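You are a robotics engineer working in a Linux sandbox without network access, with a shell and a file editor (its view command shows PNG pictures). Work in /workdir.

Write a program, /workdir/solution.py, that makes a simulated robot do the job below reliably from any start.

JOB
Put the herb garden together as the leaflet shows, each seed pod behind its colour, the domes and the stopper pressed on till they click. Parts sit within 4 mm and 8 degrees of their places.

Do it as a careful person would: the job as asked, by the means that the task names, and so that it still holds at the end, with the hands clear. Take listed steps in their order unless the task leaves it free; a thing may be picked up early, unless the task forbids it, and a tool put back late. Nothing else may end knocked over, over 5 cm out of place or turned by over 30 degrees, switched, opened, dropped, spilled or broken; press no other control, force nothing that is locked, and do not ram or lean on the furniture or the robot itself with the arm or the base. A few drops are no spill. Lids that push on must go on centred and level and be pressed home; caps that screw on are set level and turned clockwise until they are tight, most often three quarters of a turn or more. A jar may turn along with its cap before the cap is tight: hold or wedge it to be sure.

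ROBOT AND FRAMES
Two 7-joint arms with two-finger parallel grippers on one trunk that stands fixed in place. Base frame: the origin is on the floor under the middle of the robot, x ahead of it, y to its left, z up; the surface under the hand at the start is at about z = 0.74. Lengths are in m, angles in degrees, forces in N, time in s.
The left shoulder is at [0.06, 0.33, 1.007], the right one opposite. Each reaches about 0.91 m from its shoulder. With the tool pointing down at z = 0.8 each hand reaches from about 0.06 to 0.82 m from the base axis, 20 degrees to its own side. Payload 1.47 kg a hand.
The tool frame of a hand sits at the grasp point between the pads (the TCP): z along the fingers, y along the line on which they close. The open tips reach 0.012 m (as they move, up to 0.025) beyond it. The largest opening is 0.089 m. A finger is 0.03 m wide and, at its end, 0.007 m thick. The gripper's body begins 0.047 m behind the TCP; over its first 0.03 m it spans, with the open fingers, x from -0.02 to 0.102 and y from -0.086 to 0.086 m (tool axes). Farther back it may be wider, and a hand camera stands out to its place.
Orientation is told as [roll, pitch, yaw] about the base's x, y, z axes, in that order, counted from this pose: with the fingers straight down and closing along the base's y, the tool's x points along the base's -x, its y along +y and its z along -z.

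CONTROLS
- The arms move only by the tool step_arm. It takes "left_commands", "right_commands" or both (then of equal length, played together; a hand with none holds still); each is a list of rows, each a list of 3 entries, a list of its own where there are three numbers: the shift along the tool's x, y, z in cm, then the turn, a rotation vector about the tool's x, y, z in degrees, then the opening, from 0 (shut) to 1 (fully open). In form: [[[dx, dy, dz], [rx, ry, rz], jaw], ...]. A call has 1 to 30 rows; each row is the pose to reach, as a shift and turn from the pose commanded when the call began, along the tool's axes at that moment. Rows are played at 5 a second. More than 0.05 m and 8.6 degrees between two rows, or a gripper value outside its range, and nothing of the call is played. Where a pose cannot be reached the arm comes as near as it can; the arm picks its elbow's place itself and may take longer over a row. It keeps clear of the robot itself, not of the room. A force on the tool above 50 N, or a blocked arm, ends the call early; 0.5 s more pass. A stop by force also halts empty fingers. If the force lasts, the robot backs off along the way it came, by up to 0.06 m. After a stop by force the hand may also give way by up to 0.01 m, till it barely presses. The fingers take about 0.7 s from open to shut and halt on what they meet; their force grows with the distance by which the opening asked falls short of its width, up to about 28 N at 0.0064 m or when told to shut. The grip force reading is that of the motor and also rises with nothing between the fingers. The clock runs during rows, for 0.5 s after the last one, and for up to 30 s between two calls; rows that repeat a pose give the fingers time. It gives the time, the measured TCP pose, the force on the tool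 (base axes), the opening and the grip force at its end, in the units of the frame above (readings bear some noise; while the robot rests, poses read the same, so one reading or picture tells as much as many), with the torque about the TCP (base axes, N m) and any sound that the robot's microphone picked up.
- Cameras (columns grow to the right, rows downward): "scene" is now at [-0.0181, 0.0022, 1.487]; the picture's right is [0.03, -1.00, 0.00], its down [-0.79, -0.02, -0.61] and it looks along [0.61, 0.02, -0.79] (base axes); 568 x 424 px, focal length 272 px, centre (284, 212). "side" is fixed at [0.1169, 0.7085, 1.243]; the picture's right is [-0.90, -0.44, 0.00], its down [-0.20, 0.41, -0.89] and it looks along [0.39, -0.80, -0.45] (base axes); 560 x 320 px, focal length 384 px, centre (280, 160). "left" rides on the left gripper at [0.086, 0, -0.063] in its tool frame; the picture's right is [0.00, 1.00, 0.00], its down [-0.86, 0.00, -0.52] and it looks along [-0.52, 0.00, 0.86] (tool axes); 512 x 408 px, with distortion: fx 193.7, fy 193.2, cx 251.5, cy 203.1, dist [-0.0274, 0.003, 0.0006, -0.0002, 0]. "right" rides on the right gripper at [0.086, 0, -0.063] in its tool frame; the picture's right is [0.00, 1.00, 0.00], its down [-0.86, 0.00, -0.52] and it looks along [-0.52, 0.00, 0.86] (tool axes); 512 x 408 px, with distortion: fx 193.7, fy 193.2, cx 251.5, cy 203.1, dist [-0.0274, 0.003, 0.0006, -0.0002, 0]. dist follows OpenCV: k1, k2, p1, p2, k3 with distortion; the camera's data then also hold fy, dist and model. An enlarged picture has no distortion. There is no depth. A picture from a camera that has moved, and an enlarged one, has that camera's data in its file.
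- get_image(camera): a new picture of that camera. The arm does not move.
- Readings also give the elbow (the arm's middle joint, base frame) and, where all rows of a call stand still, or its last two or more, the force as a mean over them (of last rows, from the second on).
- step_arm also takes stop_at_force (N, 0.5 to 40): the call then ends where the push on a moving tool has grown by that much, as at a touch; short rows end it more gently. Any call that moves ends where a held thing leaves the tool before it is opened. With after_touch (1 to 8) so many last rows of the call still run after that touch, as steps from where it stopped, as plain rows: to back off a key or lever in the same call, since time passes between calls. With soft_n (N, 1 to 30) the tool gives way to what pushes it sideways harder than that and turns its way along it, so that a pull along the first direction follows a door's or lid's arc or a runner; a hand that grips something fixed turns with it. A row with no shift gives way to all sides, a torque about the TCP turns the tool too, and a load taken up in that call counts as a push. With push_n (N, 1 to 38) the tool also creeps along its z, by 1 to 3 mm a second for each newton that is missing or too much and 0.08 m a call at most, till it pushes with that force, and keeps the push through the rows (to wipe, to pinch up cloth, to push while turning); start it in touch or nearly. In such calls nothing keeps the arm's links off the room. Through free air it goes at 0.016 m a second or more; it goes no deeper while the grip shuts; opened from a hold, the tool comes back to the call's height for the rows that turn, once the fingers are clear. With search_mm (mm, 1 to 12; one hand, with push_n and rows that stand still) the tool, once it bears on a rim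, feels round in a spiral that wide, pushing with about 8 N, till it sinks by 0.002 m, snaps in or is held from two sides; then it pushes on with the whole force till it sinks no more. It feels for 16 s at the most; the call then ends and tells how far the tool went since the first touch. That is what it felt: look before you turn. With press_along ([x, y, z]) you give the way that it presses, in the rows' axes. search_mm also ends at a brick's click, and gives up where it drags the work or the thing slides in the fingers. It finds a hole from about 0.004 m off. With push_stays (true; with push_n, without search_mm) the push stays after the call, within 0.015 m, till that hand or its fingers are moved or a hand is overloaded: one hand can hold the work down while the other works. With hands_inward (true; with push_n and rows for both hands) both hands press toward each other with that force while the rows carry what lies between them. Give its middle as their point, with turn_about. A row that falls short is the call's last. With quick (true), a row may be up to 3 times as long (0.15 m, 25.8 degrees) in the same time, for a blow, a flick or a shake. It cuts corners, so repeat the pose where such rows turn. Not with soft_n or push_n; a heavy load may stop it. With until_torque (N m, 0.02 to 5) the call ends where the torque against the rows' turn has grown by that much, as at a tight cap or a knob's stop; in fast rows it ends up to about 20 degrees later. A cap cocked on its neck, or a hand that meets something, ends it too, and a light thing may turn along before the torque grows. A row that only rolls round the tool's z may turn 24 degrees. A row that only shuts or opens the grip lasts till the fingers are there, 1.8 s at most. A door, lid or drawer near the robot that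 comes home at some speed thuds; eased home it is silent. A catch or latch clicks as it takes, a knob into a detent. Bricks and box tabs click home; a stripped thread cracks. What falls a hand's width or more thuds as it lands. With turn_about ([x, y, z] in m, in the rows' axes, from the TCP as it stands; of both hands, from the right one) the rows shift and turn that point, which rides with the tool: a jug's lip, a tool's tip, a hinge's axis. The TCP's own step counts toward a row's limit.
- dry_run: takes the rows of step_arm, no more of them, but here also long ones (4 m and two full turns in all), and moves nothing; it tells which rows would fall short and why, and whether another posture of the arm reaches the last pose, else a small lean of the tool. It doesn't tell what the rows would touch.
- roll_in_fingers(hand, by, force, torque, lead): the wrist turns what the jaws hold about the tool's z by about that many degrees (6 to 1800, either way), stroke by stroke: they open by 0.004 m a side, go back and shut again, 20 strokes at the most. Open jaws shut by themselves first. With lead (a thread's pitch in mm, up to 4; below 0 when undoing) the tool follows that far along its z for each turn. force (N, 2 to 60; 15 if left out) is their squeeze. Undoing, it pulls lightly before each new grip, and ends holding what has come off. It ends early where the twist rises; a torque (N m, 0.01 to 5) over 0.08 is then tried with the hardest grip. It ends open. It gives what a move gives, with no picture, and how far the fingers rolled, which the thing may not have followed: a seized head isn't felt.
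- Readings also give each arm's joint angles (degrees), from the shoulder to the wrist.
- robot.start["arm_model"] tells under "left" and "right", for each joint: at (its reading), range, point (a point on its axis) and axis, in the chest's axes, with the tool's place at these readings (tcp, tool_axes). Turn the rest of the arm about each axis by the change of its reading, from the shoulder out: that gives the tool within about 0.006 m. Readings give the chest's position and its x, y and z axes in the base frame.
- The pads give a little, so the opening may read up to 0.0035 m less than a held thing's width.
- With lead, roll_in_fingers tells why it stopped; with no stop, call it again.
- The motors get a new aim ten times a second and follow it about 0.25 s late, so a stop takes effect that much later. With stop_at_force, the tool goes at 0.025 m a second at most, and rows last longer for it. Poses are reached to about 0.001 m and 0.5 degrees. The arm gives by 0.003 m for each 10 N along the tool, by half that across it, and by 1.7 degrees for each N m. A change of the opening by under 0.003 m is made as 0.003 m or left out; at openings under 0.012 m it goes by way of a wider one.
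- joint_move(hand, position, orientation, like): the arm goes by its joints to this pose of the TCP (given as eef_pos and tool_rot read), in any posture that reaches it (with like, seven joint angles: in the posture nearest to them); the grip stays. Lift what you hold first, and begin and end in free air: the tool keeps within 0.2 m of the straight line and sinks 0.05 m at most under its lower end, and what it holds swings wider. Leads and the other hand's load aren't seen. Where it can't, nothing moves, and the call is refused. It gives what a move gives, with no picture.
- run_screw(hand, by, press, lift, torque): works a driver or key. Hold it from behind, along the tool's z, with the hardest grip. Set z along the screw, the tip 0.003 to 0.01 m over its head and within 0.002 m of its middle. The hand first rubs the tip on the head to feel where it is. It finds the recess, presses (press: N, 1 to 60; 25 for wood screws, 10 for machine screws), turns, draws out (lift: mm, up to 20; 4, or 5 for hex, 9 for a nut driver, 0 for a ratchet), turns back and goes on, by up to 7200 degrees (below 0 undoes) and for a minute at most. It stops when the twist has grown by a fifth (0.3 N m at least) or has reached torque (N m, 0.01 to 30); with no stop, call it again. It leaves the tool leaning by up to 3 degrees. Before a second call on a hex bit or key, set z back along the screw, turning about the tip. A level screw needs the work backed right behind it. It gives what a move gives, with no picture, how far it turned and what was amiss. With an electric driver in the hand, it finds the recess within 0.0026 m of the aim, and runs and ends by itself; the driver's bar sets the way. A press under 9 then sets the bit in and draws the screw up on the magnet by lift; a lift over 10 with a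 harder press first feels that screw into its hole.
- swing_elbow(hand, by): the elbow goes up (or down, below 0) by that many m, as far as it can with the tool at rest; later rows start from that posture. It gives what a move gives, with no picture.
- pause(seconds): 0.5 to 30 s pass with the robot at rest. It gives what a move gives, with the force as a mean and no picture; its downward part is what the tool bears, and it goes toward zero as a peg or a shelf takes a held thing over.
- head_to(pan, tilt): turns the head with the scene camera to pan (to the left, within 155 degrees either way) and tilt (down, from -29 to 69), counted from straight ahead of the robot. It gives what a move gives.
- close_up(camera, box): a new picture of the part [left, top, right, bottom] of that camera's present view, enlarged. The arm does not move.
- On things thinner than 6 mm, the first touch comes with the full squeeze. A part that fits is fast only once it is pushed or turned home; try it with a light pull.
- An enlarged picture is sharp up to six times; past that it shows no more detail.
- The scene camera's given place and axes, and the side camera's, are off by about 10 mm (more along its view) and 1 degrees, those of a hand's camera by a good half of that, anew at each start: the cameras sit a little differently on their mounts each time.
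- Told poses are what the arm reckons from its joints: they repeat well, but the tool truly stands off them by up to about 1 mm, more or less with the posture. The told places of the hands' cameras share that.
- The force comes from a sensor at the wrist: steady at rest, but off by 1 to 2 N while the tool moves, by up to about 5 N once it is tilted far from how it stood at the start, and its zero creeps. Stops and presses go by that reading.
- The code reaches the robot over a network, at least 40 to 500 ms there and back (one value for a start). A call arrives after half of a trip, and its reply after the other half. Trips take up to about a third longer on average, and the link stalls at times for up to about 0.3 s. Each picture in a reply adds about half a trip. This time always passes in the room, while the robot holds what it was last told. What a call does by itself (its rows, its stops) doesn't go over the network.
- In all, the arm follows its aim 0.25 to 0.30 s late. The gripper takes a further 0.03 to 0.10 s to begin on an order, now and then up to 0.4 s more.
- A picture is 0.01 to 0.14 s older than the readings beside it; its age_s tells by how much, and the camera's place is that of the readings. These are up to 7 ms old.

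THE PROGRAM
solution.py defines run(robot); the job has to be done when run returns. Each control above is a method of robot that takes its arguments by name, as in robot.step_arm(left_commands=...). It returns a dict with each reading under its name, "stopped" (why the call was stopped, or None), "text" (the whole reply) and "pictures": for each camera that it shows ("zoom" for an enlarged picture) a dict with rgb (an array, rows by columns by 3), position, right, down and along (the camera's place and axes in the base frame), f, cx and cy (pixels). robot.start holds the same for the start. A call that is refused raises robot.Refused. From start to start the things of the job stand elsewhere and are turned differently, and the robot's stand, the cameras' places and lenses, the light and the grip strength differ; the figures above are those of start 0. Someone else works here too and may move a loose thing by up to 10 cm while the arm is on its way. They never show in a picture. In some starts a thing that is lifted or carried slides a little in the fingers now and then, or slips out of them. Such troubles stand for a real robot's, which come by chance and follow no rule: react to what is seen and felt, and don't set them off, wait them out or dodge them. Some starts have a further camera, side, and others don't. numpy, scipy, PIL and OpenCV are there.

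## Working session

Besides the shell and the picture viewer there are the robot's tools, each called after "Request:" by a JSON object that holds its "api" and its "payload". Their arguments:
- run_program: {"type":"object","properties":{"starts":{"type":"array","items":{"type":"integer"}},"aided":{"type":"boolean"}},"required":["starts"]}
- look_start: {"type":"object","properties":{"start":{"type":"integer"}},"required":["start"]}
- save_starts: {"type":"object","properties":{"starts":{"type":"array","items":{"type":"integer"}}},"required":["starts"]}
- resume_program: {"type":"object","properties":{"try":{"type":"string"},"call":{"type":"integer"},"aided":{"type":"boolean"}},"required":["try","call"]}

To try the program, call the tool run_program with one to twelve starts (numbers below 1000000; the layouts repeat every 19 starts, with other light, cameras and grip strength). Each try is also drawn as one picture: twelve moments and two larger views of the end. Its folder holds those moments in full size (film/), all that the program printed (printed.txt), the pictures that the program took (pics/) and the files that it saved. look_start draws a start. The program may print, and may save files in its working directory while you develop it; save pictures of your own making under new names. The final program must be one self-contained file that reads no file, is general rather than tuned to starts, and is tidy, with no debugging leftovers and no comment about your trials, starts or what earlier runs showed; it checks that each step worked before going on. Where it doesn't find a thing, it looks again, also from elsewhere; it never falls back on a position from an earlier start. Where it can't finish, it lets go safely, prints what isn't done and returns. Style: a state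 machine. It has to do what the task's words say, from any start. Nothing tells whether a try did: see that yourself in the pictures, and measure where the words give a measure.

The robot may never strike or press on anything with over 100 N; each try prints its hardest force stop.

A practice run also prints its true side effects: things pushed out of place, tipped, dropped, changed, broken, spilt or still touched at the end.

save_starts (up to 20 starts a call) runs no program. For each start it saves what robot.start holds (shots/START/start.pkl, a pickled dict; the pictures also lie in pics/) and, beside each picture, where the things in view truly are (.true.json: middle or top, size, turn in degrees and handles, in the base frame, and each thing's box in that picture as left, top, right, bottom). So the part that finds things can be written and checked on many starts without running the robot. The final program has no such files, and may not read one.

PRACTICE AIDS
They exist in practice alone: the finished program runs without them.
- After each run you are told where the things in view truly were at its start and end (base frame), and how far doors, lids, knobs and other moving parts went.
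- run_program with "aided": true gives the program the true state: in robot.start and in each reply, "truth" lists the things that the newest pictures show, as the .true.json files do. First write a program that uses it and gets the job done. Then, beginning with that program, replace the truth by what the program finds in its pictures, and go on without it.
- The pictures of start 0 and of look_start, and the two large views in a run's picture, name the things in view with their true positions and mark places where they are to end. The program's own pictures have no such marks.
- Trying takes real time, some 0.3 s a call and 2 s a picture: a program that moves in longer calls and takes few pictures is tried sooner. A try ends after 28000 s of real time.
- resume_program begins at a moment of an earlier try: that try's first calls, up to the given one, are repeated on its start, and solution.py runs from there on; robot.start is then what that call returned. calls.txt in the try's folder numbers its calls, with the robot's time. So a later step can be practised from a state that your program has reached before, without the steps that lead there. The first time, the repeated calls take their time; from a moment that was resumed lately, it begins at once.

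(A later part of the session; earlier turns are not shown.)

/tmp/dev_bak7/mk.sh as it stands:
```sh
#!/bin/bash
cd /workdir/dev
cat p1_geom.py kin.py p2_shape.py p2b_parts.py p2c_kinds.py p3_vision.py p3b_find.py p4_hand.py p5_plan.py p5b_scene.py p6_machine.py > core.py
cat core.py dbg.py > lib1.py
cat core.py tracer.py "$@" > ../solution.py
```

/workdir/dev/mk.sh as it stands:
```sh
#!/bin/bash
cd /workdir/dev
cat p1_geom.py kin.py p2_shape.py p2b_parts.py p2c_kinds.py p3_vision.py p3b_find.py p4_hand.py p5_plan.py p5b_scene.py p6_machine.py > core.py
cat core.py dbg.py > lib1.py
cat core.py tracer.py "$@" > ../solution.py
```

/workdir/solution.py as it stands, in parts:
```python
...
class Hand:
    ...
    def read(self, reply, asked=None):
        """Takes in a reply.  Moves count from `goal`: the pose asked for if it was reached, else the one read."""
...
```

```bash
cd /workdir/dev && sed -n 800,1200p core.py
```

```text
        layers.append(np.dstack([colour, np.clip(bareness(view) - colour, 0, 1)]))
        layers[-1][covered(view, known, 2)] = np.nan
    return layers


def showing(views, point, margin=20):
    return [view for view in views if view.contains(view.project(point), margin)]


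def detect(views, kind, known, count, floor=TRAY_FLOOR, unsure=1.5, least=0.14):
    """Up to `count` things of a kind, besides the known things, that rest within about `unsure` mm of a height."""
    layers = colour_layers(views, kind, known)
    rated = []
    for rank, rest in enumerate(kind.rests):
        for score, guess in proposals(views, layers, rest, floor, count + 3):
            if score > 0.25:
                slack, frame = 3 + 30 * rest.radius, Thing(kind, guess).frame
                spread = (kind.stretch * slack, slack, unsure * kind.ranged, 0, 0, 3 * rest.turns)
                fit = Fit(showing(views, frame[:3, 3], 0), kind.shape, guess, spread, frame, known)
                if score * fit.quality > least:
                    rated.append((score * fit.quality * (0.7 if rank else 1), Thing(kind, fit.pose)))
    found = []
    for _, thing in sorted(rated, key=lambda entry: -entry[0]):
        if all(length(thing.middle - other.middle) > 0.03 for other in found):
            found.append(thing)
    return found[:count]


class Blob:
    """The space near a point that views show in a kind's colour, leaving out known things of that colour."""

    CELL = 4 * MM

    def __init__(self, views, kind, near, known):
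        self.kind, self.corner = kind, np.append(near[:2] - 0.18, TABLE)
        self.grid = self.corner + self.CELL * np.stack(np.indices((90, 90, 40)), -1)
        alike = [thing for thing in known if length((thing.kind.colour - kind.colour) / kind.tolerance) < 0.3]
        layers = [likeness(view, kind.colour, kind.tolerance) for view in views]
        shown = np.array([sample(view, np.where(covered(view, alike, 2), np.nan, layer)[..., None], self.grid)[..., 0]
                          for view, layer in zip(views, layers)])
        self.density = (np.nansum(shown, 0) / np.maximum(np.isfinite(shown).sum(0) + 0.3, 2.5)) ** 2

    def fill(self, poses, beside=False):
        """The mean density on the kind's shape, or just beside it, for each of many poses."""
        rest = self.kind.rests[0]
        points = apply(inverse(rest.pose), np.vstack(rest.beside) if beside else rest.inside)
        cells = (spread_out(points, poses) - self.corner) / self.CELL
        return ndimage.map_coordinates(self.density, np.moveaxis(cells, -1, 0), order=1).mean(1)

    def guesses(self, count):
        """Poses in many attitudes in which the kind's shape fills the densest places well."""
        shape, turns, random = self.kind.shape, not self.kind.round, np.random.default_rng(0)
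        attitudes = [turn((0, 0, 137.5 * index)) @ turn((0, math.degrees(math.acos(z)), 0)) @ turn((0, 0, spin))
                     for index, z in enumerate(np.linspace(1, -1, 30)) for spin in range(0, 360, 45 if turns else 360)]
        spread = np.repeat((min(40, shape.radius / MM), 60 * turns), 3)
        blur, rated = ndimage.gaussian_filter(self.density, shape.radius / self.CELL / 3, mode="constant"), []
        for _ in range(3):
            peak = self.grid[np.unravel_index(blur.argmax(), blur.shape)]
            blur[length(self.grid - peak) < 1.3 * shape.radius] = 0
            poses = np.array([pose(peak, axes) @ pose(-shape.middle) for axes in attitudes])
            for step in (0.3, 0.3, 0.2, 0.2, 0.1, 0.1, 0.05):
                changes = np.vstack([np.zeros(6), step * spread * random.normal(size=(39, 6))])
                trials = (poses[:, None] @ nudge(pose(shape.middle), changes)).reshape(-1, 4, 4)
                scores = (self.fill(trials) - 0.7 * self.fill(trials, beside=True)).reshape(len(poses), -1)
                poses = trials[len(changes) * np.arange(len(poses)) + scores.argmax(1)]
            rated += zip(scores.max(1), poses)
        rated.sort(key=lambda entry: -entry[0])
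        return [place for score, place in rated[:count] if score > max(0.05, 0.4 * rated[0][0])]


def find_stray(views, kind, near, known):
    """The things of a kind (one at most) that lie near a point in whatever pose, as a dropped one may."""
    blob, shape, fits = Blob(views, kind, near, known), kind.shape, []
    guesses = blob.guesses(45)
    for spread in ((4, 4, 4, 10, 10, 5), (2, 2, 2, 6, 6, 2)):
        fits = [Fit(showing(views, apply(guess, shape.middle), 0), shape, guess, spread, guess @ pose(shape.middle), known)
                for guess in guesses]
        fits.sort(key=lambda fit: -fit.quality * math.sqrt(blob.fill(fit.pose[None])[0]))
        guesses = [fit.pose for fit in fits[:5]]
    return [Thing(kind, fit.pose, stray=True) for fit in fits[:1] if fit.quality > 0.33]


def still_there(views, thing, others):
    """Whether the views that show a thing's place show the thing."""
    seeing, kind = showing(views, thing.middle), thing.kind
    if not seeing:
        return True
    skin = apply(thing.pose @ inverse(kind.rests[0].pose), kind.rests[0].inside)
    colour = [sample(view, likeness(view, kind.colour, kind.tolerance)[..., None], skin) for view in seeing]
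    fit = Fit(seeing, thing.shape, thing.pose, (1.5, 1.5, 1, 0, 0, 0.7), pose(thing.middle), others)
    return np.nanmean(colour) > 0.35 and fit.quality > 0.25


def read_labels(views, deck):
    """The herbs whose colours the deck's labels show, hole by hole."""
    labels = MM * np.array([lattice((x - 22, y - 5, DECK_TOP), (x + 22, y + 5, DECK_TOP), 3) for x, y in LABELS])
    tints = np.hstack([sample(view, tint(view.image) - view.hand.wood, apply(deck.pose, labels)) for view in views])
    hues = unit(np.array([KINDS[herb].colour - deck.kind.colour for herb in HERBS])[:, :2])
    strengths = np.nanpercentile((tints - deck.kind.colour)[..., :2] @ hues.T, 75, axis=1)
    herbs = [HERBS[row.argmax()] for row in strengths if row.max() > 0.12]
    if len(set(herbs)) < len(HERBS):
        raise Setback("the deck's labels can't be read")
    return herbs


def solve_mount(fits):
    """How a camera truly sits on its mount, from fits of one level thing seen from several sides.

    Returns the mount's correction, the thing's pose and the typical gap (mm) between shape and pictures.
    """
    place = fits[0].guess

    def gaps(values):
        mount, placed = nudge(np.eye(4), values[:6]), nudge(place, values[6:]) @ place
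        rows = [values / (15, 15, 15, 2, 2, 2, 30, 30, 0.01, 0.02, 0.02, 5)]
        for view, points, normals, _, found, clearness in (match for fit in fits for match in fit.matches):
            pixels = view.pixels(apply(inverse(view.told @ mount) @ placed, points))
            rows.append(((pixels - found) * normals).sum(1) * clearness / view.scale(place[:3, 3]) / MM)
        return np.concatenate(rows)

    best = optimize.least_squares(gaps, np.zeros(12), loss="soft_l1")
    return nudge(np.eye(4), best.x[:6]), nudge(place, best.x[6:]) @ place, float(np.sqrt(np.mean(best.fun ** 2)))


# ----------------------------------------------------------------------------------------------
# The hands
# ----------------------------------------------------------------------------------------------


class Setback(Exception):
    """A step did not work out."""


class Hand:
    """One arm with its gripper and camera."""

    FLIP = np.diag([-1.0, 1.0, -1.0])

    def __init__(self, robot, side):
        self.robot, self.side, start = robot, side, robot.start
        self.sign = 1 if side == "left" else -1
        self.arm = Kinematics(start["arm_model"][side], pose(start["chest position"], np.array(start["chest axes"]).T))
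        self.jaw, self.held_width, self.clicked = FULL_OPENING, 0.0, False
        self.read(start)
        picture = start["pictures"][side]
        self.lens = inverse(self.pose) @ camera_pose(picture)
        self.focal, self.centre = picture["f"], np.array([picture["cx"], picture["cy"]])
        self.size = np.array(picture["rgb"].shape[1::-1])
        self.mount, self.wood, self.calibrated = np.eye(4), None, False

    @property
    def height(self):
        return self.pose[2, 3]

    @property
    def pads(self):
        """A level frame between the ends of the fingers, with x toward the camera's side."""
        return flat_pose(*apply(self.pose, (0, 0, tip_reach(self.opening) - 6 * MM)), bearing(self.pose[:3, 0]))

    def read(self, reply, asked=None):
        """Takes in a reply.  Moves count from `goal`: the pose asked for if it was reached, else the one read."""
        angles = Rotation.from_euler("xyz", reply[self.side + "_tool_rot"], degrees=True)
        self.pose = pose(reply[self.side + "_eef_pos"], angles.as_matrix() @ self.FLIP)
        self.joints = np.array(reply[self.side + "_joint angles"])
        self.force = np.array(reply[self.side + "_force"])
        self.opening = reply[self.side + "_grip_width"]
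        self.stopped = reply.get("stopped")
        reached = asked is not None and not self.stopped and length(asked[:3, 3] - self.pose[:3, 3]) < 2.5 * MM
        self.goal = asked if reached and length(turn_vector(asked[:3, :3].T @ self.pose[:3, :3])) < 1 else self.pose
        self.clicked |= any(word in str(reply.get("heard")) for word in ("snap", "click"))
        if self.held_width and self.opening < self.held_width / 2:
            self.held_width = 0.0
            raise Setback("the part slipped out of the fingers")

    def move(self, target=None, jaw=None, step=0.04, rest=1, **options):
        """Goes straight to a pose, in rows no longer than `step`, and rests there for some rows."""
        target = self.goal if target is None else target
        self.jaw = self.jaw if jaw is None else min(jaw, FULL_OPENING)
        way = inverse(self.goal) @ target
        shift, twist = way[:3, 3], turn_vector(way[:3, :3])
        count = max(1, math.ceil(length(shift) / step), math.ceil(length(twist) / 8))
        shares = np.minimum(np.arange(1, count + rest + 1) / count, 1)[:30]
        rows = [[(100 * share * shift).tolist(), (share * twist).tolist(), self.jaw / FULL_OPENING] for share in shares]
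        self.read(self.robot.step_arm(**{self.side + "_commands": rows}, **options), None if options else target)
        if self.stopped and not options:
            raise Setback(f"the {self.side} hand was stopped: {self.stopped}")
        if count > 30 and not self.stopped:
            self.move(target, None, step, rest, **options)

    def lower(self, height, force=3.0):
        """Goes gently straight down toward a height; tells whether it met something on the way."""
        self.move(raised(self.goal, height - self.goal[2, 3]), step=4 * MM, stop_at_force=force)
        return bool(self.stopped)

    def lift(self, height, idle):
        """Lifts what it holds, unless a short pull shows that more hangs on it; tells whether it did."""
        start = self.pose
        self.move(raised(start, 6 * MM), step=4 * MM, rest=3)
        free = self.force[2] > idle[2] - 3
        self.move(raised(start, height * free), step=0.01, rest=0)
        return free

    def press(self, force, idle, **options):
        """Presses straight down on what it touches, then eases off; `idle` is the force read in free air."""
        down = (self.pose[:3, :3].T @ -UP).tolist()
        self.move(rest=9, push_n=float(np.clip(force + idle[2], 1, 38)), press_along=down, **options)
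        self.move(rest=7, push_n=float(max(1, 1 + idle[2])), press_along=down)

    def swing(self, target, joints, splits=3):
        """Goes to a pose by the joints, into the posture nearest to the given one, if need be in stages."""
        angles = Rotation.from_matrix(target[:3, :3] @ self.FLIP).as_euler("xyz", degrees=True)
        try:
            reply = self.robot.joint_move(hand=self.side, position=target[:3, 3].tolist(),
                                          orientation=angles.tolist(), like=joints.tolist())
        except self.robot.Refused:
            if not splits:
                return self.move(target)
            halfway = (self.joints + joints) / 2
            self.swing(self.arm.forward(halfway[None])[0][0], halfway, splits - 1)
            return self.swing(target, joints, splits - 1)
        self.read(reply, target)
        if self.stopped:
            raise Setback(f"the {self.side} hand was stopped: {self.stopped}")

    def picture(self, box):
        reply = self.robot.close_up(camera=self.side, box=[int(round(edge)) for edge in box])
        return View(reply["pictures"]["zoom"], self)

    def look(self, point, radius):
        """An enlarged picture of what lies round a point."""
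        seen = apply(inverse(self.pose @ self.lens @ self.mount), point)
        depth = max(seen[2], 0.03)
        half = np.clip(2 * self.focal * radius / depth / self.size[1], 1 / 6, 1) * self.size / 2
        middle = np.clip(self.centre + self.focal * seen[:2] / depth, half, self.size - half)
        return self.picture([*(middle - half), *(middle + half)])


# ----------------------------------------------------------------------------------------------
# Room to move
# ----------------------------------------------------------------------------------------------


@functools.lru_cache(maxsize=64)
def hand_points(opening):
    """Points all over the fingers, the gripper, its camera and the wrist, in the tool's frame."""
    boxes = [((x - a / 2, y - b / 2, z), (x + a / 2, y + b / 2, z + c), 4 + b / 4)
             for x, y, z, a, b, c in finger_boxes(opening)]
    boxes += [((-20, -55, -80), (102, 55, -47), 11), ((-40, -55, -170), (55, 55, -77), 16),
              ((-65, -65, -300), (65, 65, -170), 30)]
    return MM * np.concatenate([lattice(*box) for box in boxes])


class Terrain:
    """The heights of all that stands on the table, as they are and widened by several margins."""

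    CELL, CORNER, SIZE = 2 * MM, np.array([0.0, -0.9]), (560, 900)
    PLOT = 4    # cells to the side of a plot, the unit of coarser maps
    MARGINS = (2, 4, 8, 16, 28)
    COSTS = np.array([np.inf, 1.0, 0.5, 0.2, 0.05, 0.0])

    def __init__(self, fixtures, things):
        heights = np.full(self.SIZE, TABLE, np.float32)
        triangles = np.concatenate([np.zeros((0, 3, 3))] + [apply(t.pose, t.shape.triangles) for t in things])
        for triangle in triangles[np.argsort(triangles[..., 2].max(1))]:
            cv2.fillConvexPoly(heights, self.cells(triangle)[:, ::-1].astype(np.int32), triangle[:, 2].max())
        self.heights = np.maximum(heights, fixtures)
        self.widened = [cv2.dilate(self.heights, disc(round(margin * MM / self.CELL))) for margin in self.MARGINS]

    @classmethod
    def cells(cls, points):
        return np.clip(((points[..., :2] - cls.CORNER) / cls.CELL).round(), 0, np.subtract(cls.SIZE, 1)).astype(int)

    @classmethod
    def plots(cls, height):
        """The middles of all plots, at a height."""
        index = np.dstack(np.indices(np.floor_divide(cls.SIZE, cls.PLOT)))
        return np.insert((index + 0.5) * cls.PLOT * cls.CELL + cls.CORNER, 2, height, -1)

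    def headroom(self, points, margin=None):
        """How far each set of points (last but one axis) stays above the terrain."""
        heights = self.heights if margin is None else self.widened[self.MARGINS.index(margin)]
        return (points[..., 2] - heights[tuple(np.moveaxis(self.cells(points), -1, 0))]).min(-1)

    def crowding(self, points):
        """A cost for each set of points that grows as they come nearer to anything."""
        return self.COSTS[sum(self.headroom(points, margin) > 0.5 * MM for margin in self.MARGINS)]


def map_fixtures(views, things):
    """Heights of the large things on the table that are no parts of the kit.

    They stand where no view shows the ground, and reach up as far as no view sees past them.
    """
    layers = [np.where(covered(view, things, 5), np.nan, bareness(view)) for view in views]
    bare = best_sample(views, layers, Terrain.plots(TABLE))
    standing = ndimage.binary_opening(ndimage.binary_closing(bare < 0.3), np.ones((5, 5)))
    heights = np.zeros(standing.shape, np.float32)
    for z in TABLE + np.arange(0, 0.28, 0.02):
        standing &= ~ndimage.binary_opening(best_sample(views, layers, Terrain.plots(z)) > 0.3)
        heights[standing] = z + 0.02
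    return np.kron(heights, np.ones((Terrain.PLOT,) * 2, np.float32))


def map_floors(views, things):
    """For each plot, the height of the open table or open tray that the views show there; else NaN."""
    masks = [covered(view, things, 2) for view in views]
    wood, tray = (best_sample(views, [np.where(mask, np.nan, likeness(view, *ground)) for view, mask in zip(views, masks)],
                              Terrain.plots(TABLE)) for ground in (WOOD, TRAY))
    open_ = [ndimage.binary_erosion(ndimage.median_filter((one > 0.4) & (one > other), 3), np.ones((5, 5)))
             for one, other in ((wood, tray), (tray, wood))]
    return np.select(open_, (TABLE, TRAY_FLOOR), np.nan)


def tool_costs(hand, tools, opening, terrain, lift, least_room=-0.15):
    """How awkward it is to come down on each of many tool poses from `lift` above; infinite if it can't be done."""
    costs, joints = np.full(len(tools), np.inf), np.zeros((len(tools), 7))
    index = np.flatnonzero((tools[:, 2, 2] < -0.4) & (np.abs(tools[:, 2, 1]) < 0.4)
                           & (length(tools[:, :2, 3] - hand.arm.shoulder[:2]) < 0.9))
    if len(index):
        costs[index] = terrain.crowding(spread_out(hand_points(opening), tools[index])) + 8 * tools[index, 2, 1] ** 2
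        index = index[np.isfinite(costs[index])]
    if len(index):
        found, room = hand.arm.inverse(np.concatenate([tools[index], [raised(tool, lift) for tool in tools[index]]]))
        room = np.minimum(*np.split(room, 2))
        joints[index] = found[:len(index)]
        costs[index] += np.where(room > least_room, 1.2 * (1 - room) ** 2, np.inf)
    return costs, joints


def ladder(hand, tool, points, seed=None):
    """A tool pose raised ever higher over the loose parts, as far as the arm reaches, each with its joints."""
    lifts = TABLE + LOOSE_HEIGHT - apply(tool, points)[:, 2].min() + np.arange(0, 0.34, 0.02)
    poses = [raised(tool, max(0, lift)) for lift in lifts]
    return [(place, joints) for place, joints, room in zip(poses, *hand.arm.inverse(poses, seed)) if room > -0.3]


def route(hand, target, terrain, load):
    """A low and clear way to a pose: a pose to rise to, then poses with their joints to swing to."""
    points = np.concatenate([hand_points(round(hand.opening, 3)), load])
    halfway = (hand.pose[:3, 3] + target[:3, 3]) / 2
    inward = 0.12 * unit((hand.arm.shoulder - halfway) * (1, 1, 0))
    first = ladder(hand, hand.pose, points, hand.joints) or [(hand.pose, hand.joints)]
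    last = ladder(hand, target, points)
    ways = [[first, last]] + [[first, ladder(hand, pose(place, target[:3, :3]), points), last]
                              for place in (hand.pose[:3, 3], halfway + inward)]
    best, most = None, 2 * MM
    for level, way in sorted(itertools.product(range(17), range(3)), key=lambda pair: pair[0] + 4 * pair[1]):
        if all(ways[way]) and most < 0.028:
            stops = [rungs[min(level, len(rungs) - 1)] for rungs in ways[way]]
            path = np.concatenate([np.linspace(a[1], b[1], 50) for a, b in zip(stops, stops[1:])])
            headroom = terrain.headroom(spread_out(points, hand.arm.forward(path)[0]), 16).min()
            if headroom > most + 2 * MM:
                best, most = stops, headroom
    if best is None:
        raise Setback(f"there is no clear way for the {hand.side} hand")
    return best[0][0], best[1:]


# ----------------------------------------------------------------------------------------------
# What is known of the table
# ----------------------------------------------------------------------------------------------


class Scene:
    """The garden as far as it is built, the loose parts, and the heights of everything else."""

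    def __init__(self):
        self.seats, self.herbs = leaflet(HERBS), None
        self.built, self.loose, self.lost = {}, [], []
        self.fixtures, self.floors = np.full(Terrain.SIZE, TABLE + 0.15, np.float32), None
        self.random = np.random.default_rng(0)
        self.extent = np.zeros((0, 2))     # points that are known to lie over the table

    def things(self, *without):
        return [thing for thing in [*self.built.values(), *self.loose] if thing not in without]

    def terrain(self, *without):
        return Terrain(self.fixtures, self.things(*without))

    def open_seats(self):
        return [seat for seat in self.seats if seat.name not in self.built]

    def missing(self, kind):
        """How many parts of a kind are still to be found."""
        return sum(seat.kind is kind for seat in self.open_seats()) - sum(thing.kind is kind for thing in self.loose)

    def lose(self, things):
        self.lost += [thing for thing in things if thing not in self.lost]
        self.loose = [thing for thing in self.loose if thing not in things]

    def seat_places(self, seat):
        """The poses in which a part sits rightly in a seat."""
        places = self.built["tank"].pose @ seat.pose @ seat.kind.likes
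        return places[places[:, 2, 2] > 0.9]

    def spare_places(self, kind, rest, count):
        """Poses in which a part may be put aside on open ground, mostly where both hands reach well."""
        spots = Terrain.plots(0)[np.isfinite(self.floors)]
        spots = spots[spatial.Delaunay(self.extent).find_simplex(spots[:, :2]) >= 0].repeat(4, 0)
        footprint, places = np.concatenate([rest.inside, rest.beside[0]]), []
        for x, y, _ in spots[np.argsort(length(spots) + self.random.uniform(0, 1, len(spots)) ** 0.3)]:
```

```bash
cd /workdir/dev && sed -n 1200,1731p core.py
```

```text
        for x, y, _ in spots[np.argsort(length(spots) + self.random.uniform(0, 1, len(spots)) ** 0.3)]:
            yaw = self.random.uniform(0, 360)
            floors = self.floors[tuple((Terrain.cells(apply(flat_pose(x, y, 0, yaw), footprint)) // Terrain.PLOT).T)]
            if np.ptp(floors) == 0 and len(places) < count:
                places.append(flat_pose(x, y, floors[0], yaw) @ rest.pose)
        return places

    def move_garden(self, motion):
        """Moves all that is built along the table, as far as a motion does."""
        tank = self.built["tank"].pose
        moved = motion @ tank
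        motion = flat_pose(*moved[:2, 3], TABLE, bearing(moved[:3, 0])) @ inverse(tank)
        for thing in self.built.values():
            thing.pose = motion @ thing.pose

    def find_garden(self, views):
        """Finds where the garden stands, by its deck once that is on and else by its tank."""
        kind = KINDS["deck" if "deck" in self.built else "tank"]
        base = self.built.get(kind.name)
        guesses = [base.pose] if base else []
        for thing in detect(views, kind, self.loose, 1, base.pose[2, 3] if base else TABLE, 0):
            guesses += [thing.pose, thing.twin]
        fits = [Fit(showing(views, guess[:3, 3], 0), kind.shape, guess, (2, 2, 0, 0, 0, 1), guess, self.things(base))
                for guess in guesses]
        if not any(fit.quality > 0.25 for fit in fits):
            raise Setback(f"the {kind.name} is not in sight")
        fit = likeliest(*fits, doubt=1.15 if base else 1)
        if base is None:
            self.built[kind.name] = Thing(kind, fit.pose)
        elif fit.guess is not base.pose:
            self.move_garden(fit.pose @ inverse(base.pose))

    def take_stock(self, views):
        """Finds the garden and the loose parts that are not where they were; fallen ones need a closer look."""
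        self.lose([thing for thing in self.loose if not still_there(views, thing, self.things(thing))])
        self.find_garden(views)
        known, fallen = len(self.loose), [thing.kind for thing in self.lost if thing.stray]
        for kind in filter(self.missing, KINDS.values()):
            self.loose += detect(views, kind, self.things(), self.missing(kind))
        self.fixtures, self.floors = map_fixtures(views, self.things()), map_floors(views, self.things())
        self.extent = np.vstack([self.extent] + [apply(t.pose, t.shape.corners[::7])[:, :2] for t in self.things()])
        self.lose([thing for thing in self.loose[known:] if thing.kind in fallen])
        self.lost = [thing for thing in self.lost if self.missing(thing.kind)]
        if "deck" in self.built and self.herbs is None:
            self.herbs = read_labels(views, self.built["deck"])
            self.seats = leaflet(self.herbs)


# ----------------------------------------------------------------------------------------------
# The job
# ----------------------------------------------------------------------------------------------


class State(enum.Enum):
    CALIBRATE = enum.auto()
    SURVEY = enum.auto()
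    SEARCH = enum.auto()
    CHOOSE = enum.auto()
    APPROACH = enum.auto()
    GRASP = enum.auto()
    CARRY = enum.auto()
    FEEL = enum.auto()
    ALIGN = enum.auto()
    INSERT = enum.auto()
    RELEASE = enum.auto()
    CHECK = enum.auto()
    PRESS = enum.auto()
    PUT_ASIDE = enum.auto()
    RECOVER = enum.auto()
    FINISH = enum.auto()
    DONE = enum.auto()


class Gardener:
    """The state machine.  Each state is the method of its name, and returns the state to follow."""

    HOVER = 0.07
    PEEK = 0.035
    PATIENCE = 16
    STATIONS = [(0.41, 0.4), (0.41, 0.12), (0.55, 0.1), (0.55, 0.45), (0.33, 0.55), (0.33, 0.0)]
    NUDGES = [(0, 0), (0, 0), (0.7, 0), (-0.7, 0), (0, 0.7), (0, -0.7), (1.4, 0), (-1.4, 0)]

    def __init__(self, robot):
        self.robot = robot
        self.hands = [Hand(robot, "left"), Hand(robot, "right")]
        self.scene = Scene()
        self.hand = self.hands[0]
        self.seat = self.thing = self.grip = None
        self.held = None        # the part's pose in the tool's frame
        self.aim = None         # the tool's pose with the part in its place
        self.fitting = None     # the part's place in the frame of the part that it goes into
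        self.site = None        # the pose of that other part, as last measured
        self.detour = None      # where to put the part aside, if it can't go straight to its place
        self.failed = None      # the state of the last setback
        self.setbacks = 0       # in this step of the leaflet
        self.misses = 0         # with this hold of the part
        self.short = 0.0        # how far above its place the part was let go
        self.presses = 0        # since the part was let go
        self.picks = []         # the tool poses tried in this step
        self.home = False       # whether the part has clicked or been felt to be home
        self.doubts = []

    def run(self):
        state = State.CALIBRATE
        while state is not State.DONE:
            if self.setbacks >= self.PATIENCE:
                state = State.FINISH
            try:
                state = getattr(self, state.name.lower())()
            except (Setback, self.robot.Refused) as problem:
                print(f"{self.seat.name if self.seat else 'start'}: {problem}")
                self.failed, self.setbacks = state, self.setbacks + 1
                state = State.DONE if state is State.FINISH else State.RECOVER

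    # Getting about and looking

    def travel(self, target, jaw=None):
        """Takes the working hand, with what it holds, over everything to a pose."""
        hand = self.hand
        if hand.held_width:
            start, stops = route(hand, target, self.scene.terrain(self.thing), apply(self.held, self.thing.kind.box))
        else:
            start, stops = route(hand, target, self.scene.terrain(), np.zeros((0, 3)))
        if start[2, 3] - hand.height > 3 * MM:
            hand.move(start, rest=0)
        for stop in stops:
            hand.swing(*stop)
        hand.move(target, jaw, rest=2)

    def park(self):
        place = pose((0.35, 0.45 * self.hand.sign, TABLE + 0.36), tool_axes(0))
        if length(place[:3, 3] - self.hand.pose[:3, 3]) > 0.02:
            self.travel(place)

    def use(self, hand):
        """Parks the other hand and works on with this one."""
        self.hand = next(other for other in self.hands if other is not hand)
        self.park()
        self.hand = hand

    def overview(self, hand):
        """Pictures of a hand's half of the table from high above; from more places after setbacks."""
        self.use(hand)
        views = []
        for ahead, aside in self.STATIONS[:2 + 2 * (self.setbacks // 2)]:
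            self.travel(pose((ahead, aside * hand.sign, TABLE + 0.36), tool_axes(0, 32)), FULL_OPENING)
            views.append(hand.picture([96, 0, 416, 256]))
        return views

    def look_around(self, point, radius, sides):
        """Pictures of a point from several sides, each given by the tool's heading and lean."""
        hand, terrain, views = self.hand, self.scene.terrain(), []
        for heading, lean in sides:
            axes = tool_axes(bearing(point - hand.arm.shoulder) + heading + 7 * self.setbacks, lean)
            station = pose(point - 0.19 * axes[:, 2], axes)
            if np.isfinite(tool_costs(hand, station[None], FULL_OPENING, terrain, 0, -0.2)[0][0]):
                self.travel(station)
                views.append(hand.look(point, radius))
        return views

    def locate(self, slack):
        """Measures the loose part, expected within about `slack` mm of where it was, and tells how far off it is."""
        thing, kind, rest = self.thing, self.thing.kind, self.thing.rest
        view = self.hand.look(thing.middle, max(0.06, thing.shape.radius))
        yaw, play = kind.rests[rest].turns * slack / 2, 3 * kind.ranged
        level, askew = ((kind.stretch * slack, slack, *free, yaw) for free in ((play / 3, 0, 0), (play, play, play)))
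        fit = likeliest(*[Fit([view], thing.shape, guess, spread, thing.frame, self.scene.things(thing))
                          for guess, spread in ((thing.pose, level), (thing.pose, askew), (thing.twin, level))])
        if fit.quality < 0.3:
            self.scene.lose([thing])
            raise Setback("the part is not where it was")
        before, thing.pose = thing.pose, fit.pose
        if fit.guess is not before:
            raise Setback("the part rests another way than it seemed")
        return length(fit.change[:2]) * MM

    def measure_hold(self, view):
        """Measures how the part sits in the fingers, in which it may have slid or turned."""
        hand, thing = self.hand, self.thing
        fits = {doubt: Fit([view], thing.shape, hand.pose @ self.held, spread, hand.pads)
                for doubt, spread in thing.kind.slips.items()}
        fit = fits[max(fits, key=lambda doubt: fits[doubt].quality / doubt)]
        if fit.quality < 0.25:
            raise Setback("the part does not show in the fingers as it should")
        thing.pose, self.held = fit.pose, inverse(hand.pose) @ fit.pose

    def take_sight(self, views, close):
        """Measures the part and its place in one more picture and aims anew; tells how far off the part is."""
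        hand, seat, thing = self.hand, self.seat, self.thing
        host = self.scene.built[seat.host]
        place = self.aim @ self.held
        mouth = place[:3, 3] + seat.depth * UP
        radius = 0.04 if close and seat.name != "deck" else np.clip(thing.shape.radius, 0.07, 0.13)
        views.append(hand.look((mouth + (hand.pose @ self.held)[:3, 3]) / 2, radius))
        self.measure_hold(views[-1])
        leans, turns = 0.7 * (seat.host == "post"), 0.8 * (not host.kind.round)
        site = Fit(views, host.shape, host.pose, (3, 3, 0.7 * thing.kind.ranged, leans, leans, turns), pose(mouth),
                   self.scene.things(host))
        if site.quality < 0.25:
            raise Setback(f"the {seat.host} is not where it was")
        self.site = site.pose
        self.aim = site.pose @ self.fitting @ inverse(self.held)
        return length((self.aim @ self.held - thing.pose)[:2, 3])

    def let_go(self):
        hand = self.hand
        hand.held_width = 0.0
        hand.move(jaw=self.grip.opening)
        hand.move(raised(hand.pose, self.HOVER), step=0.025, rest=2)

    # Planning

    def place_costs(self, hand, opening, held, places, terrain, least_room=-0.15):
        """Tool poses that put a held part at each of some places, with their costs and joints."""
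        tools = places @ inverse(held)
        short = 0 if self.seat.force else self.seat.free
        costs, joints = tool_costs(hand, pose(short * UP) @ tools, opening, terrain,
                                   self.seat.depth + self.PEEK - short, least_room)
        mouths = places[:, None, :3, 3] + (self.seat.depth + 2 * MM) * UP
        eyes = (tools @ hand.lens)[:, None, :3, 3] + self.seat.depth * UP
        sights = mouths + np.linspace(0.3, 0.8, 50)[:, None] * (eyes - mouths)
        return tools, costs + 0.6 * (terrain.headroom(sights) < 0), joints

    def plans(self, thing, grips, places):
        """The ways to take a part to one of some places: their cost, the hand, the grip and the part's pose."""
        terrain, likes = self.scene.terrain(thing), thing.pose @ thing.kind.likes
        for hand, grip in itertools.product(self.hands, grips):
            tools = likes @ grip.tool
            costs, joints = tool_costs(hand, tools, grip.opening, terrain, self.HOVER)
            if np.isfinite(costs).any():
                _, later, later_joints = self.place_costs(hand, grip.opening, inverse(grip.tool), places, terrain)
                rolls = np.abs(joints[:, 6:] - later_joints[:, 6]) + 0.5 * np.abs(joints[:, 6:] - hand.joints[6])
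                costs += (later + rolls / 1200).min(1, initial=np.inf) + grip.cost + 0.1 * (hand is not self.hand)
                for pick in self.picks:
                    alike = length(turn_vector(pick[:3, :3].T @ tools[:, :3, :3])) < 25
                    costs += 0.5 * alike * (length(tools[:, :3, 3] - pick[:3, 3]) < 0.025)
                if np.isfinite(costs).any():
                    yield costs.min(), thing, hand, grip, likes[costs.argmin()]

    def detours(self, thing, places):
        """Plans that turn a fallen part, or else move a part to where it is easier to take; and where they put it."""
        kind, rest = thing.kind, thing.rest
        fallen = kind.round and rest > 0
        grips = kind.turners[rest - 1] if fallen else kind.grips
        for goal in (rest - 1, rest) if fallen else (rest,):
            spare = [place @ kind.likes for place in self.scene.spare_places(kind, kind.rests[goal], 40)
                     if fallen or any(plan[0] < 2 for plan in self.plans(Thing(kind, place), grips, places))]
            spare = np.reshape(spare, (-1, 4, 4))
            plans = list(self.plans(thing, grips, spare))
            if plans:
                return plans, spare
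        return [], None

    def take_aim(self, places):
        """Picks the easiest way to put the held part at one of some places."""
        hand, terrain = self.hand, self.scene.terrain(self.thing)
        tools, costs, joints = self.place_costs(hand, self.grip.opening, self.held, places, terrain, -0.3)
        if not np.isfinite(costs).any():
            raise Setback("the place is out of reach with this hold")
        self.aim = tools[(costs + np.abs(joints[:, 6] - hand.joints[6]) / 1200).argmin()]

    # States

    def calibrate(self):
        """Finds how a camera sits on its hand, by looking at one large part from several sides."""
        hand = next(hand for hand in self.hands if not hand.calibrated)
        hand.mount = np.eye(4)
        views = self.overview(hand)
        hand.wood = wood_tint(views)
        marks = [thing for name in ("deck", "lamp") for thing in detect(views, KINDS[name], [], 1, least=0.25)]
        self.scene.fixtures = map_fixtures(views, marks)
        if not marks:
            raise Setback(f"the {hand.side} camera shows neither the deck nor the lamp")
        mark = min(marks, key=lambda thing: abs(thing.middle[1] - hand.arm.shoulder[1]))
        seen = showing(views, mark.middle, 40)
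        seen += self.look_around(mark.middle, mark.shape.radius, ((-100, 0), (0, 25), (10, 0), (80, 0), (155, -15)))
        mark.pose[2, 3] = TRAY_FLOOR
        for spread in ((9, 9, 7, 0.7, 0.7, 1.5), (3, 3, 3, 0.3, 0.3, 0.5), (1, 1, 1, 0.2, 0.2, 0.3)):
            fits = [Fit([view], mark.shape, mark.pose, spread, pose(mark.middle)) for view in seen]
            hand.mount, mark.pose, gap = solve_mount(fits)
        if gap > 0.8 or sum(fit.quality > 0.3 for fit in fits) < max(4, len(fits) - self.setbacks):
            raise Setback(f"the {hand.side} camera's pictures do not agree")
        hand.calibrated, self.setbacks = True, 0
        return State.SURVEY if all(hand.calibrated for hand in self.hands) else State.CALIBRATE

    def survey(self):
        """Looks over the whole table."""
        hands = sorted(self.hands, key=lambda hand: hand is not self.hand)
        self.scene.take_stock([view for hand in hands for view in self.overview(hand)])
        return State.SEARCH if self.scene.lost else State.CHOOSE

    def search(self):
        """Looks for lost parts, in any pose, round where each was last."""
        scene = self.scene
        for thing in scene.lost[::-1]:
            thing.stray = False
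            if scene.missing(thing.kind):
                point = np.append(thing.middle[:2], TABLE + 0.06)
                self.use(min(self.hands, key=lambda hand: length(point - hand.arm.shoulder)))
                views = self.look_around(point, 0.14, ((-110, -15), (-20, 0), (10, 30), (80, -15), (165, -20)))
                found = find_stray(views, thing.kind, point, scene.things()) if len(views) > 1 else []
                scene.fixtures[Terrain(0, found).widened[-1] > TABLE + MM] = 0
                scene.loose += found
        return State.CHOOSE

    def choose(self):
        """Takes the leaflet's next step, and picks the part, the hand and the grip for it."""
        if not self.scene.open_seats():
            return State.FINISH
        self.seat = self.scene.open_seats()[0]
        kind, places = self.seat.kind, self.scene.seat_places(self.seat)
        things = [thing for thing in self.scene.loose if thing.kind is kind]
        things = [thing for thing in things if thing.stray] or things
        if not things:
            raise Setback("the part is not in sight")
        plans = [plan for thing in things for plan in self.plans(thing, kind.grips, places)]
        self.detour = None
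        for thing in things:
            if not plans and self.setbacks:
                plans, self.detour = self.detours(thing, places)
        if not plans:
            self.scene.lose(things)
            raise Setback("no hand can take the part to its place")
        _, self.thing, hand, self.grip, self.thing.pose = min(plans, key=lambda plan: plan[0])
        self.picks.append(self.thing.pose @ self.grip.tool)
        self.use(hand)
        return State.APPROACH

    def approach(self):
        """Goes over the part and makes sure of where it is."""
        self.travel(raised(self.thing.pose @ self.grip.tool, self.HOVER), self.grip.opening)
        self.locate(3)
        return State.GRASP

    def grasp(self):
        """Comes down round the part, looks whether it is still there, takes it and lifts it."""
        hand, thing = self.hand, self.thing
        target = thing.pose @ self.grip.tool
        hand.move(raised(target, min(self.HOVER, thing.top - TABLE + 6 * MM)), rest=0)
        if hand.lower(target[2, 3], 4) and hand.height > target[2, 3] + 2.5 * MM:
            raise Setback("the fingers met something on their way down")
        if self.locate(2) > 4 * MM:
            raise Setback("the part is not between the fingers")
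        idle = hand.force
        hand.move(jaw=0, rest=2)
        if abs(hand.opening - self.grip.width) > 3 * MM:
            raise Setback("the fingers did not close on the part")
        self.held = inverse(hand.pose) @ thing.pose
        self.held[1, 3] = inverse(self.grip.tool)[1, 3]
        hand.held_width, self.misses = hand.opening, 0
        if not hand.lift(0.02, idle):
            hand.held_width = 0.0
            raise Setback("the part is stuck fast")
        return State.CARRY if self.detour is None else State.PUT_ASIDE

    def carry(self):
        """Brings the part to where the camera sees both it and its place."""
        seat = self.seat
        self.take_aim(self.scene.seat_places(seat))
        self.fitting = inverse(self.scene.built[seat.host].pose) @ self.aim @ self.held
        peek = raised(self.aim, seat.depth + self.PEEK)
        if seat.name == "deck":
            peek = shifted(peek, -0.05 * self.scene.built["tank"].pose[:3, 1] - (0.03, 0, 0))
        self.hand.clicked = False
        self.travel(peek)
        return State.ALIGN if seat.kind.ranged else State.FEEL

    def feel(self):
        """Touches the rim of the place with the part's foot, which tells how far from the camera that is."""
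        hand, depth = self.hand, self.seat.depth
        for _ in range(3):
            self.take_sight([], False)
            rim = shifted(self.aim, 8 * MM * self.aim[:3, 1] + depth * UP)
            hand.move(raised(rim, 0.02), step=0.02, rest=2)
            if not hand.lower(rim[2, 3] - 0.015):
                hand.move(raised(rim, self.PEEK), step=0.02)
                raise Setback("the part does not meet the rim of its place")
            place, seen, pads = self.aim @ self.held, hand.pose @ self.held, hand.pads[:3, 3]
            sight, error = (seen - hand.pose @ hand.lens @ hand.mount)[:3, 3], rim[2, 3] - hand.height
            foot = seen[:3, 3] + sight * error / sight[2]
            pitch = turn(np.degrees(np.cross(unit(seen[:3, 3] - pads), unit(foot - pads))))
            self.held = inverse(hand.pose) @ pose(foot, pitch @ seen[:3, :3])
            self.aim = place @ inverse(self.held)
            hand.move(raised(hand.pose, 0.015), rest=0)
            hand.move(raised(self.aim, depth + 0.02), rest=3)
            if abs(error) < 4.5 * MM:
                return State.ALIGN
        raise Setback("the part's foot is not where it shows")

    def align(self):
        """Brings the part just over its place, measuring both in the same pictures."""
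        hand, seat, views = self.hand, self.seat, []
        self.take_sight(views, False)
        hand.move(raised(self.aim, seat.depth + self.PEEK / 2), step=0.03, rest=0)
        for _ in range(3):
            hand.move(raised(self.aim, seat.depth + 5 * MM), step=0.02, rest=3)
            if self.take_sight(views, True) < 0.8 * MM:
                break
        if seat.name not in ("filter", "lamp"):
            self.scene.move_garden(self.site @ inverse(self.scene.built[seat.host].pose))
        return State.INSERT

    def insert(self):
        """Lowers the part into its place, giving way sideways where it catches, and pushes it home."""
        hand, seat = self.hand, self.seat
        ahead = unit(self.aim[:3, 0] * (1, 1, 0))
        nudge_ahead, nudge_aside = self.NUDGES[self.misses]
        target = shifted(self.aim, MM * (nudge_ahead * ahead + nudge_aside * np.cross(UP, ahead)))
        hand.move(raised(target, seat.depth + 3 * MM), rest=2)
        idle, bottom, before = hand.force, target[2, 3], np.inf
        while bottom + seat.free < hand.height < before - MM:
            if not hand.lower(bottom - 7 * MM):
                raise Setback("the part meets nothing in its place")
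            before = hand.height
            if hand.height > bottom + seat.free:
                hand.press(5, idle, soft_n=1.5)
        if hand.height > bottom + seat.slack:
            if hand.lift(bottom + seat.depth + 0.01 - hand.height, idle):
                raise Setback("the part does not go in")
        elif seat.force and not hand.clicked:
            hand.press(seat.force, idle)
        self.aim[:2, 3] = hand.pose[:2, 3]
        return State.RELEASE

    def release(self):
        self.thing.pose, self.short = self.aim @ self.held, max(0, self.hand.height - self.aim[2, 3])
        self.let_go()
        self.presses, self.home = 0, self.hand.clicked or not self.seat.force
        return State.CHECK

    def check(self):
        """Makes sure that the part sits in its place; one that sits askew and has not clicked is taken again."""
        thing, seat, scene = self.thing, self.seat, self.scene
        view = self.hand.look(thing.middle, max(0.05, 1.25 * thing.shape.radius))
        turns, rise = 1.0 * (not thing.kind.round), min(10, 0.5 * self.short / MM)
        fit = likeliest(*[Fit([view], thing.shape, thing.pose, spread, pose(thing.pose[:3, 3]), scene.things(thing))
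                          for spread in ((1.5, 1.5, 1 + rise, 1.5, 1.5, turns), (4, 4, 5 + rise, 7, 7, 3 * turns))])
        drift = (fit.pose - thing.pose)[:3, 3]
        askew = length(drift) > (8 if self.presses else 4) * MM or angle_between(fit.pose[:3, 2], UP) > seat.slant
        if fit.quality < 0.25 and not self.hand.clicked:
            thing.stray = True
            scene.lose([thing])
            raise Setback("the part is not in its place")
        if askew and not self.hand.clicked:
            thing.pose, thing.stray = fit.pose, True
            raise Setback("the part sits askew")
        if seat.force and fit.quality > 0.25 and not askew:
            thing.pose = shifted(thing.pose, drift * (1, 1, 0))
            scene.move_garden(pose((thing.pose - scene.built["tank"].pose @ seat.pose)[:3, 3]))
        if not self.home:
            if self.presses < 3:
                return State.PRESS
            self.doubts.append(seat.name)
        scene.loose.remove(thing)
        scene.built[seat.name], thing.pose = thing, scene.built["tank"].pose @ seat.pose
        self.setbacks, self.picks = 0, []
        return State.SURVEY if seat.name == "deck" else State.CHOOSE

    def press(self):
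        """Presses on the part with the shut finger tips until it clicks, or is felt to be home."""
        hand, axes = self.hand, self.aim[:3, :3]
        top = np.append(self.thing.middle[:2], self.thing.top)
        corner = -0.015 * np.sign(axes[2, 0]) * (abs(axes[2, 0]) > 0.08)
        target = pose(top - axes @ (corner, 0, tip_reach(0)), axes)
        self.presses += 1
        hand.move(raised(target, 0.03), jaw=0)
        hand.move(raised(target, 0.012), rest=2)
        idle = hand.force
        if not hand.lower(target[2, 3] - 5 * MM):
            raise Setback("the finger tips do not meet the part")
        for force in (30, 38):
            if not self.home:
                hand.press(force, idle)
                self.home = hand.clicked if self.seat.clicks else hand.height < target[2, 3] + 1.5 * MM
        hand.move(raised(hand.pose, 0.015), rest=0)
        hand.move(raised(self.aim, self.HOVER), jaw=self.grip.opening, rest=3)
        return State.CHECK

    def put_aside(self):
        """Puts the held part down on open ground: for a detour, or else where it was found."""
        hand, thing = self.hand, self.thing
        if self.detour is None or self.misses > 1:
            spare = [thing.origin, *self.scene.spare_places(thing.kind, thing.kind.rests[0], 10)]
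            self.detour = np.concatenate([place @ thing.kind.likes for place in spare])
        self.take_aim(self.detour)
        self.travel(raised(self.aim, 0.025))
        hand.lower(self.aim[2, 3] - 8 * MM, 2)
        thing.origin = thing.pose = self.aim @ self.held
        thing.stray = False
        self.let_go()
        self.setbacks += 1
        return State.SURVEY

    def recover(self):
        """Gets the hand free after a setback, and decides where to take up the work."""
        hand = self.hand
        if hand.held_width:
            self.misses += 1
            tries = len(self.NUDGES) if self.failed is State.INSERT else 2
            return State.CARRY if self.detour is None and self.misses < tries else State.PUT_ASIDE
        if self.failed in (State.FEEL, State.ALIGN, State.INSERT):
            return State.RELEASE
        if self.failed in (State.CARRY, State.PUT_ASIDE):
            self.thing.pose, self.thing.stray = hand.pose @ self.held, True
            self.scene.lose([self.thing])
        puzzled = self.failed in (State.APPROACH, State.GRASP) and self.setbacks % 2 == 0
        if puzzled:
            self.scene.lose([self.thing])
        if self.failed in (State.APPROACH, State.CHECK) and self.thing in self.scene.loose and not hand.stopped:
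            return State.CHOOSE
        if hand.height < TABLE + 0.3 and self.grip:
            self.let_go()
        if puzzled:
            return State.SEARCH
        return State.SURVEY if all(hand.calibrated for hand in self.hands) else State.CALIBRATE

    def finish(self):
        """Tells how far the job got, puts down what is held and takes the hands away."""
        undone = [seat.name for seat in self.scene.open_seats()] + [f"{name} not pressed home" for name in self.doubts]
        print("Not done: " + ", ".join(undone) if undone else "The herb garden is put together.")
        if self.hand.held_width:
            with contextlib.suppress(Setback, self.robot.Refused):
                self.put_aside()
        if self.hand.held_width:
            self.hand.lower(TABLE)
            self.let_go()
        self.park()
        return State.DONE


def run(robot):
    Gardener(robot).run()
```

```bash
cd /workdir/dev && ./mk.sh && cp -r /workdir/dev /tmp/dev_bak8 2>/dev/null; python3 -c "import ast;ast.parse(open('/workdir/solution.py').read())"; cat tracer.py; df -h /workdir | tail -1
```

```text
# ======== development trace (not part of the program) ========
import os, time, pickle
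np.set_printoptions(precision=2, suppress=True, linewidth=200)
_T = dict(truth={}, n=0, state='', t=0, all=None, fits=[], scenes={})
_print = print; _log = open('log.txt', 'w')
def print(*a):
    _print(*a, file=_log, flush=True)
    if not str(a[0]).startswith(('  ', '[')): _print(f'[{_T["n"]}]', *a)
def _truth(lst):
    out = []
    for t in lst:
        n = t['name']; x, y, z = t['centre']
        if 'tray' in n or 'leaf' in n: continue
        out.append((n, np.array(t['centre']), t['yaw'], t['tilt'], t['foot_top_z']))
    return out
class _Rb:
    def __init__(s, r): s._r = r; s.start = r.start; s.Refused = r.Refused
    def __getattr__(s, k):
        f = getattr(s._r, k)
        def g(**kw):
            try: r = f(**kw)
            except s.Refused as e: print('refused', k, str(e)[:80]); raise
            _T['n'] += 1; _T['t'] = r.get('time_s', _T['t']); _T['last'] = r
            if r.get('heard') or (r.get('stopped') and 'stop_at_force' not in kw): print('    call' if r.get('heard') == 'snap' else 'call', _T['n'], k, 'heard', r.get('heard'), 'stopped', r.get('stopped'))
            if k == 'close_up': _T['truth'] = r.get('truth') or []
            return r
        return g
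def _wrap_state(name):
    f = getattr(Gardener, name)
    def g(self):
        _T['state'] = name; _T['g'] = self
        if name in ('choose', 'recover', 'survey', 'finish', 'press', 'put_aside'): print(f'[{_T["n"]} {_T["t"]:.0f}s cpu{time.process_time():.0f}] {name}')
        if name == 'choose': _T['scenes'][_T['n']] = dict(built={k: (t.kind.name, t.pose) for k, t in self.scene.built.items()}, loose=[(t.kind.name, t.pose) for t in self.scene.loose],
            floors=self.scene.floors, extent=self.scene.extent, setbacks=self.setbacks, fixtures=self.scene.fixtures[::4, ::4].copy(), hand=self.hand.side, picks=list(self.picks))
        r = f(self)
        if name == 'choose' and r.name == 'APPROACH':
            T = self.thing.pose @ self.grip.tool
            print('  ==', self.seat.name, self.hand.side, 'at', self.thing.middle * 1000, 'heading %.0f lean %.0f' % (bearing(np.cross(UP, T[:3, 1])), math.degrees(math.asin(T[2, 0]))))
        if name == 'grasp': print('    call', _T['n'], 'width %.1f' % (self.hand.opening * 1000))
        if name == 'carry': T = self.aim; print('    call', _T['n'], 'place heading %.0f lean %.0f' % (bearing(np.cross(UP, T[:3, 1])), math.degrees(math.asin(T[2, 0]))), self.hand.joints.round())
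        return r
    setattr(Gardener, name, g)
for _s in State:
    if _s.name != 'DONE': _wrap_state(_s.name.lower())
_fit = Fit.__init__
def _fit2(self, views, shape, guess, spread, frame=None, others=(), **kw):
    _fit(self, views, shape, guess, spread, frame, others, **kw)
    import sys
    if any(sys._getframe(k).f_code.co_name in ('detect', 'find_stray') for k in (1, 2)) or not views: return
    name = [k for k, v in globals().items() if v is shape and k.isupper()][0]
    print(f'    {_T["n"]} {_T["state"]:8s} {name:7s} q{self.quality:.2f} n{self.count} d{self.change}')
    v = views[-1]; fn = f'f{_T["n"]:03d}_{_T["state"]}.jpg'
    im = cv2.imread(fn) if os.path.exists(fn) else np.clip(v.image, 0, 255).astype('u1')[..., ::-1].copy()
    for u, w in v.edge_points(shape, self.pose, others, 150)[1]: cv2.circle(im, (int(u * 16), int(w * 16)), 12, (0, 0, 255), -1, cv2.LINE_AA, 4)
    cv2.imwrite(fn, im, [cv2.IMWRITE_JPEG_QUALITY, 92])
    _T['fits'].append(dict(n=_T['n'], state=_T['state'], name=name, views=[u.n for u in views], guess=guess, spread=spread, frame=frame, pose=self.pose, q=self.quality,
                           others=[(o.kind.name, o.pose) for o in others]))
Fit.__init__ = _fit2
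_view = View.__init__
_T['views'] = {}
def _view2(self, picture, hand):
    _view(self, picture, hand); self.n = _T['n']
    _T['views'][self.n] = dict({k: v for k, v in picture.items() if k != 'rgb'}, T=hand.pose, w=hand.opening, side=hand.side, state=_T['state'], truth=_T['truth'])
View.__init__ = _view2
_lower = Hand.lower
def _lower2(self, height, *a, **kw):
    r = _lower(self, height, *a, **kw); print(f'    {_T["n"]} {_T["state"]:8s} lower {r} -> {(self.height - height) * 1000:.1f} F{self.force}'); return r
Hand.lower = _lower2
_lift = Hand.lift
def _lift2(self, height, idle):
    r = _lift(self, height, idle); print(f'    {_T["n"]} {_T["state"]:8s} lift {r} dF{self.force - idle}'); return r
Hand.lift = _lift2
_press = Hand.press
def _press2(self, force, idle, **kw):
    p = self.pose[:3, 3]; r = _press(self, force, idle, **kw); print(f'    {_T["n"]} {_T["state"]:8s} press {force} idle{idle} moved{(self.pose[:3, 3] - p) * 1000} F{self.force}'); return r
Hand.press = _press2
_stock = Scene.take_stock
def _stock2(self, *a, **kw):
    r = _stock(self, *a, **kw); print('    stock', *[f'{t.kind.name}{(t.middle * 1000).round().astype(int)}t{angle_between(t.pose[:3, 2], UP):.0f}' for t in self.things() if t in self.loose or t.kind.name == 'tank'], [s.kind.name for s in self.seats[5:8]]); return r
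Scene.take_stock = _stock2
_sm = solve_mount
def solve_mount(fits):
    M, P, gap = _sm(fits); print('    mount', M[:3, 3] * 1000, turn_vector(M[:3, :3]), 'gap %.2f' % gap); return M, P, gap
_run = run
def run(robot):
    try: _run(_Rb(robot))
    finally:
        g = _T.get('g')
        pickle.dump(dict(fits=_T['fits'], scenes=_T['scenes'], views=_T['views'], hands={h.side: (h.mount, h.wood, h.lens) for h in g.hands}), open('trace.pkl', 'wb'))
/dev/vda        252G  4.0G   78G   5% /
```

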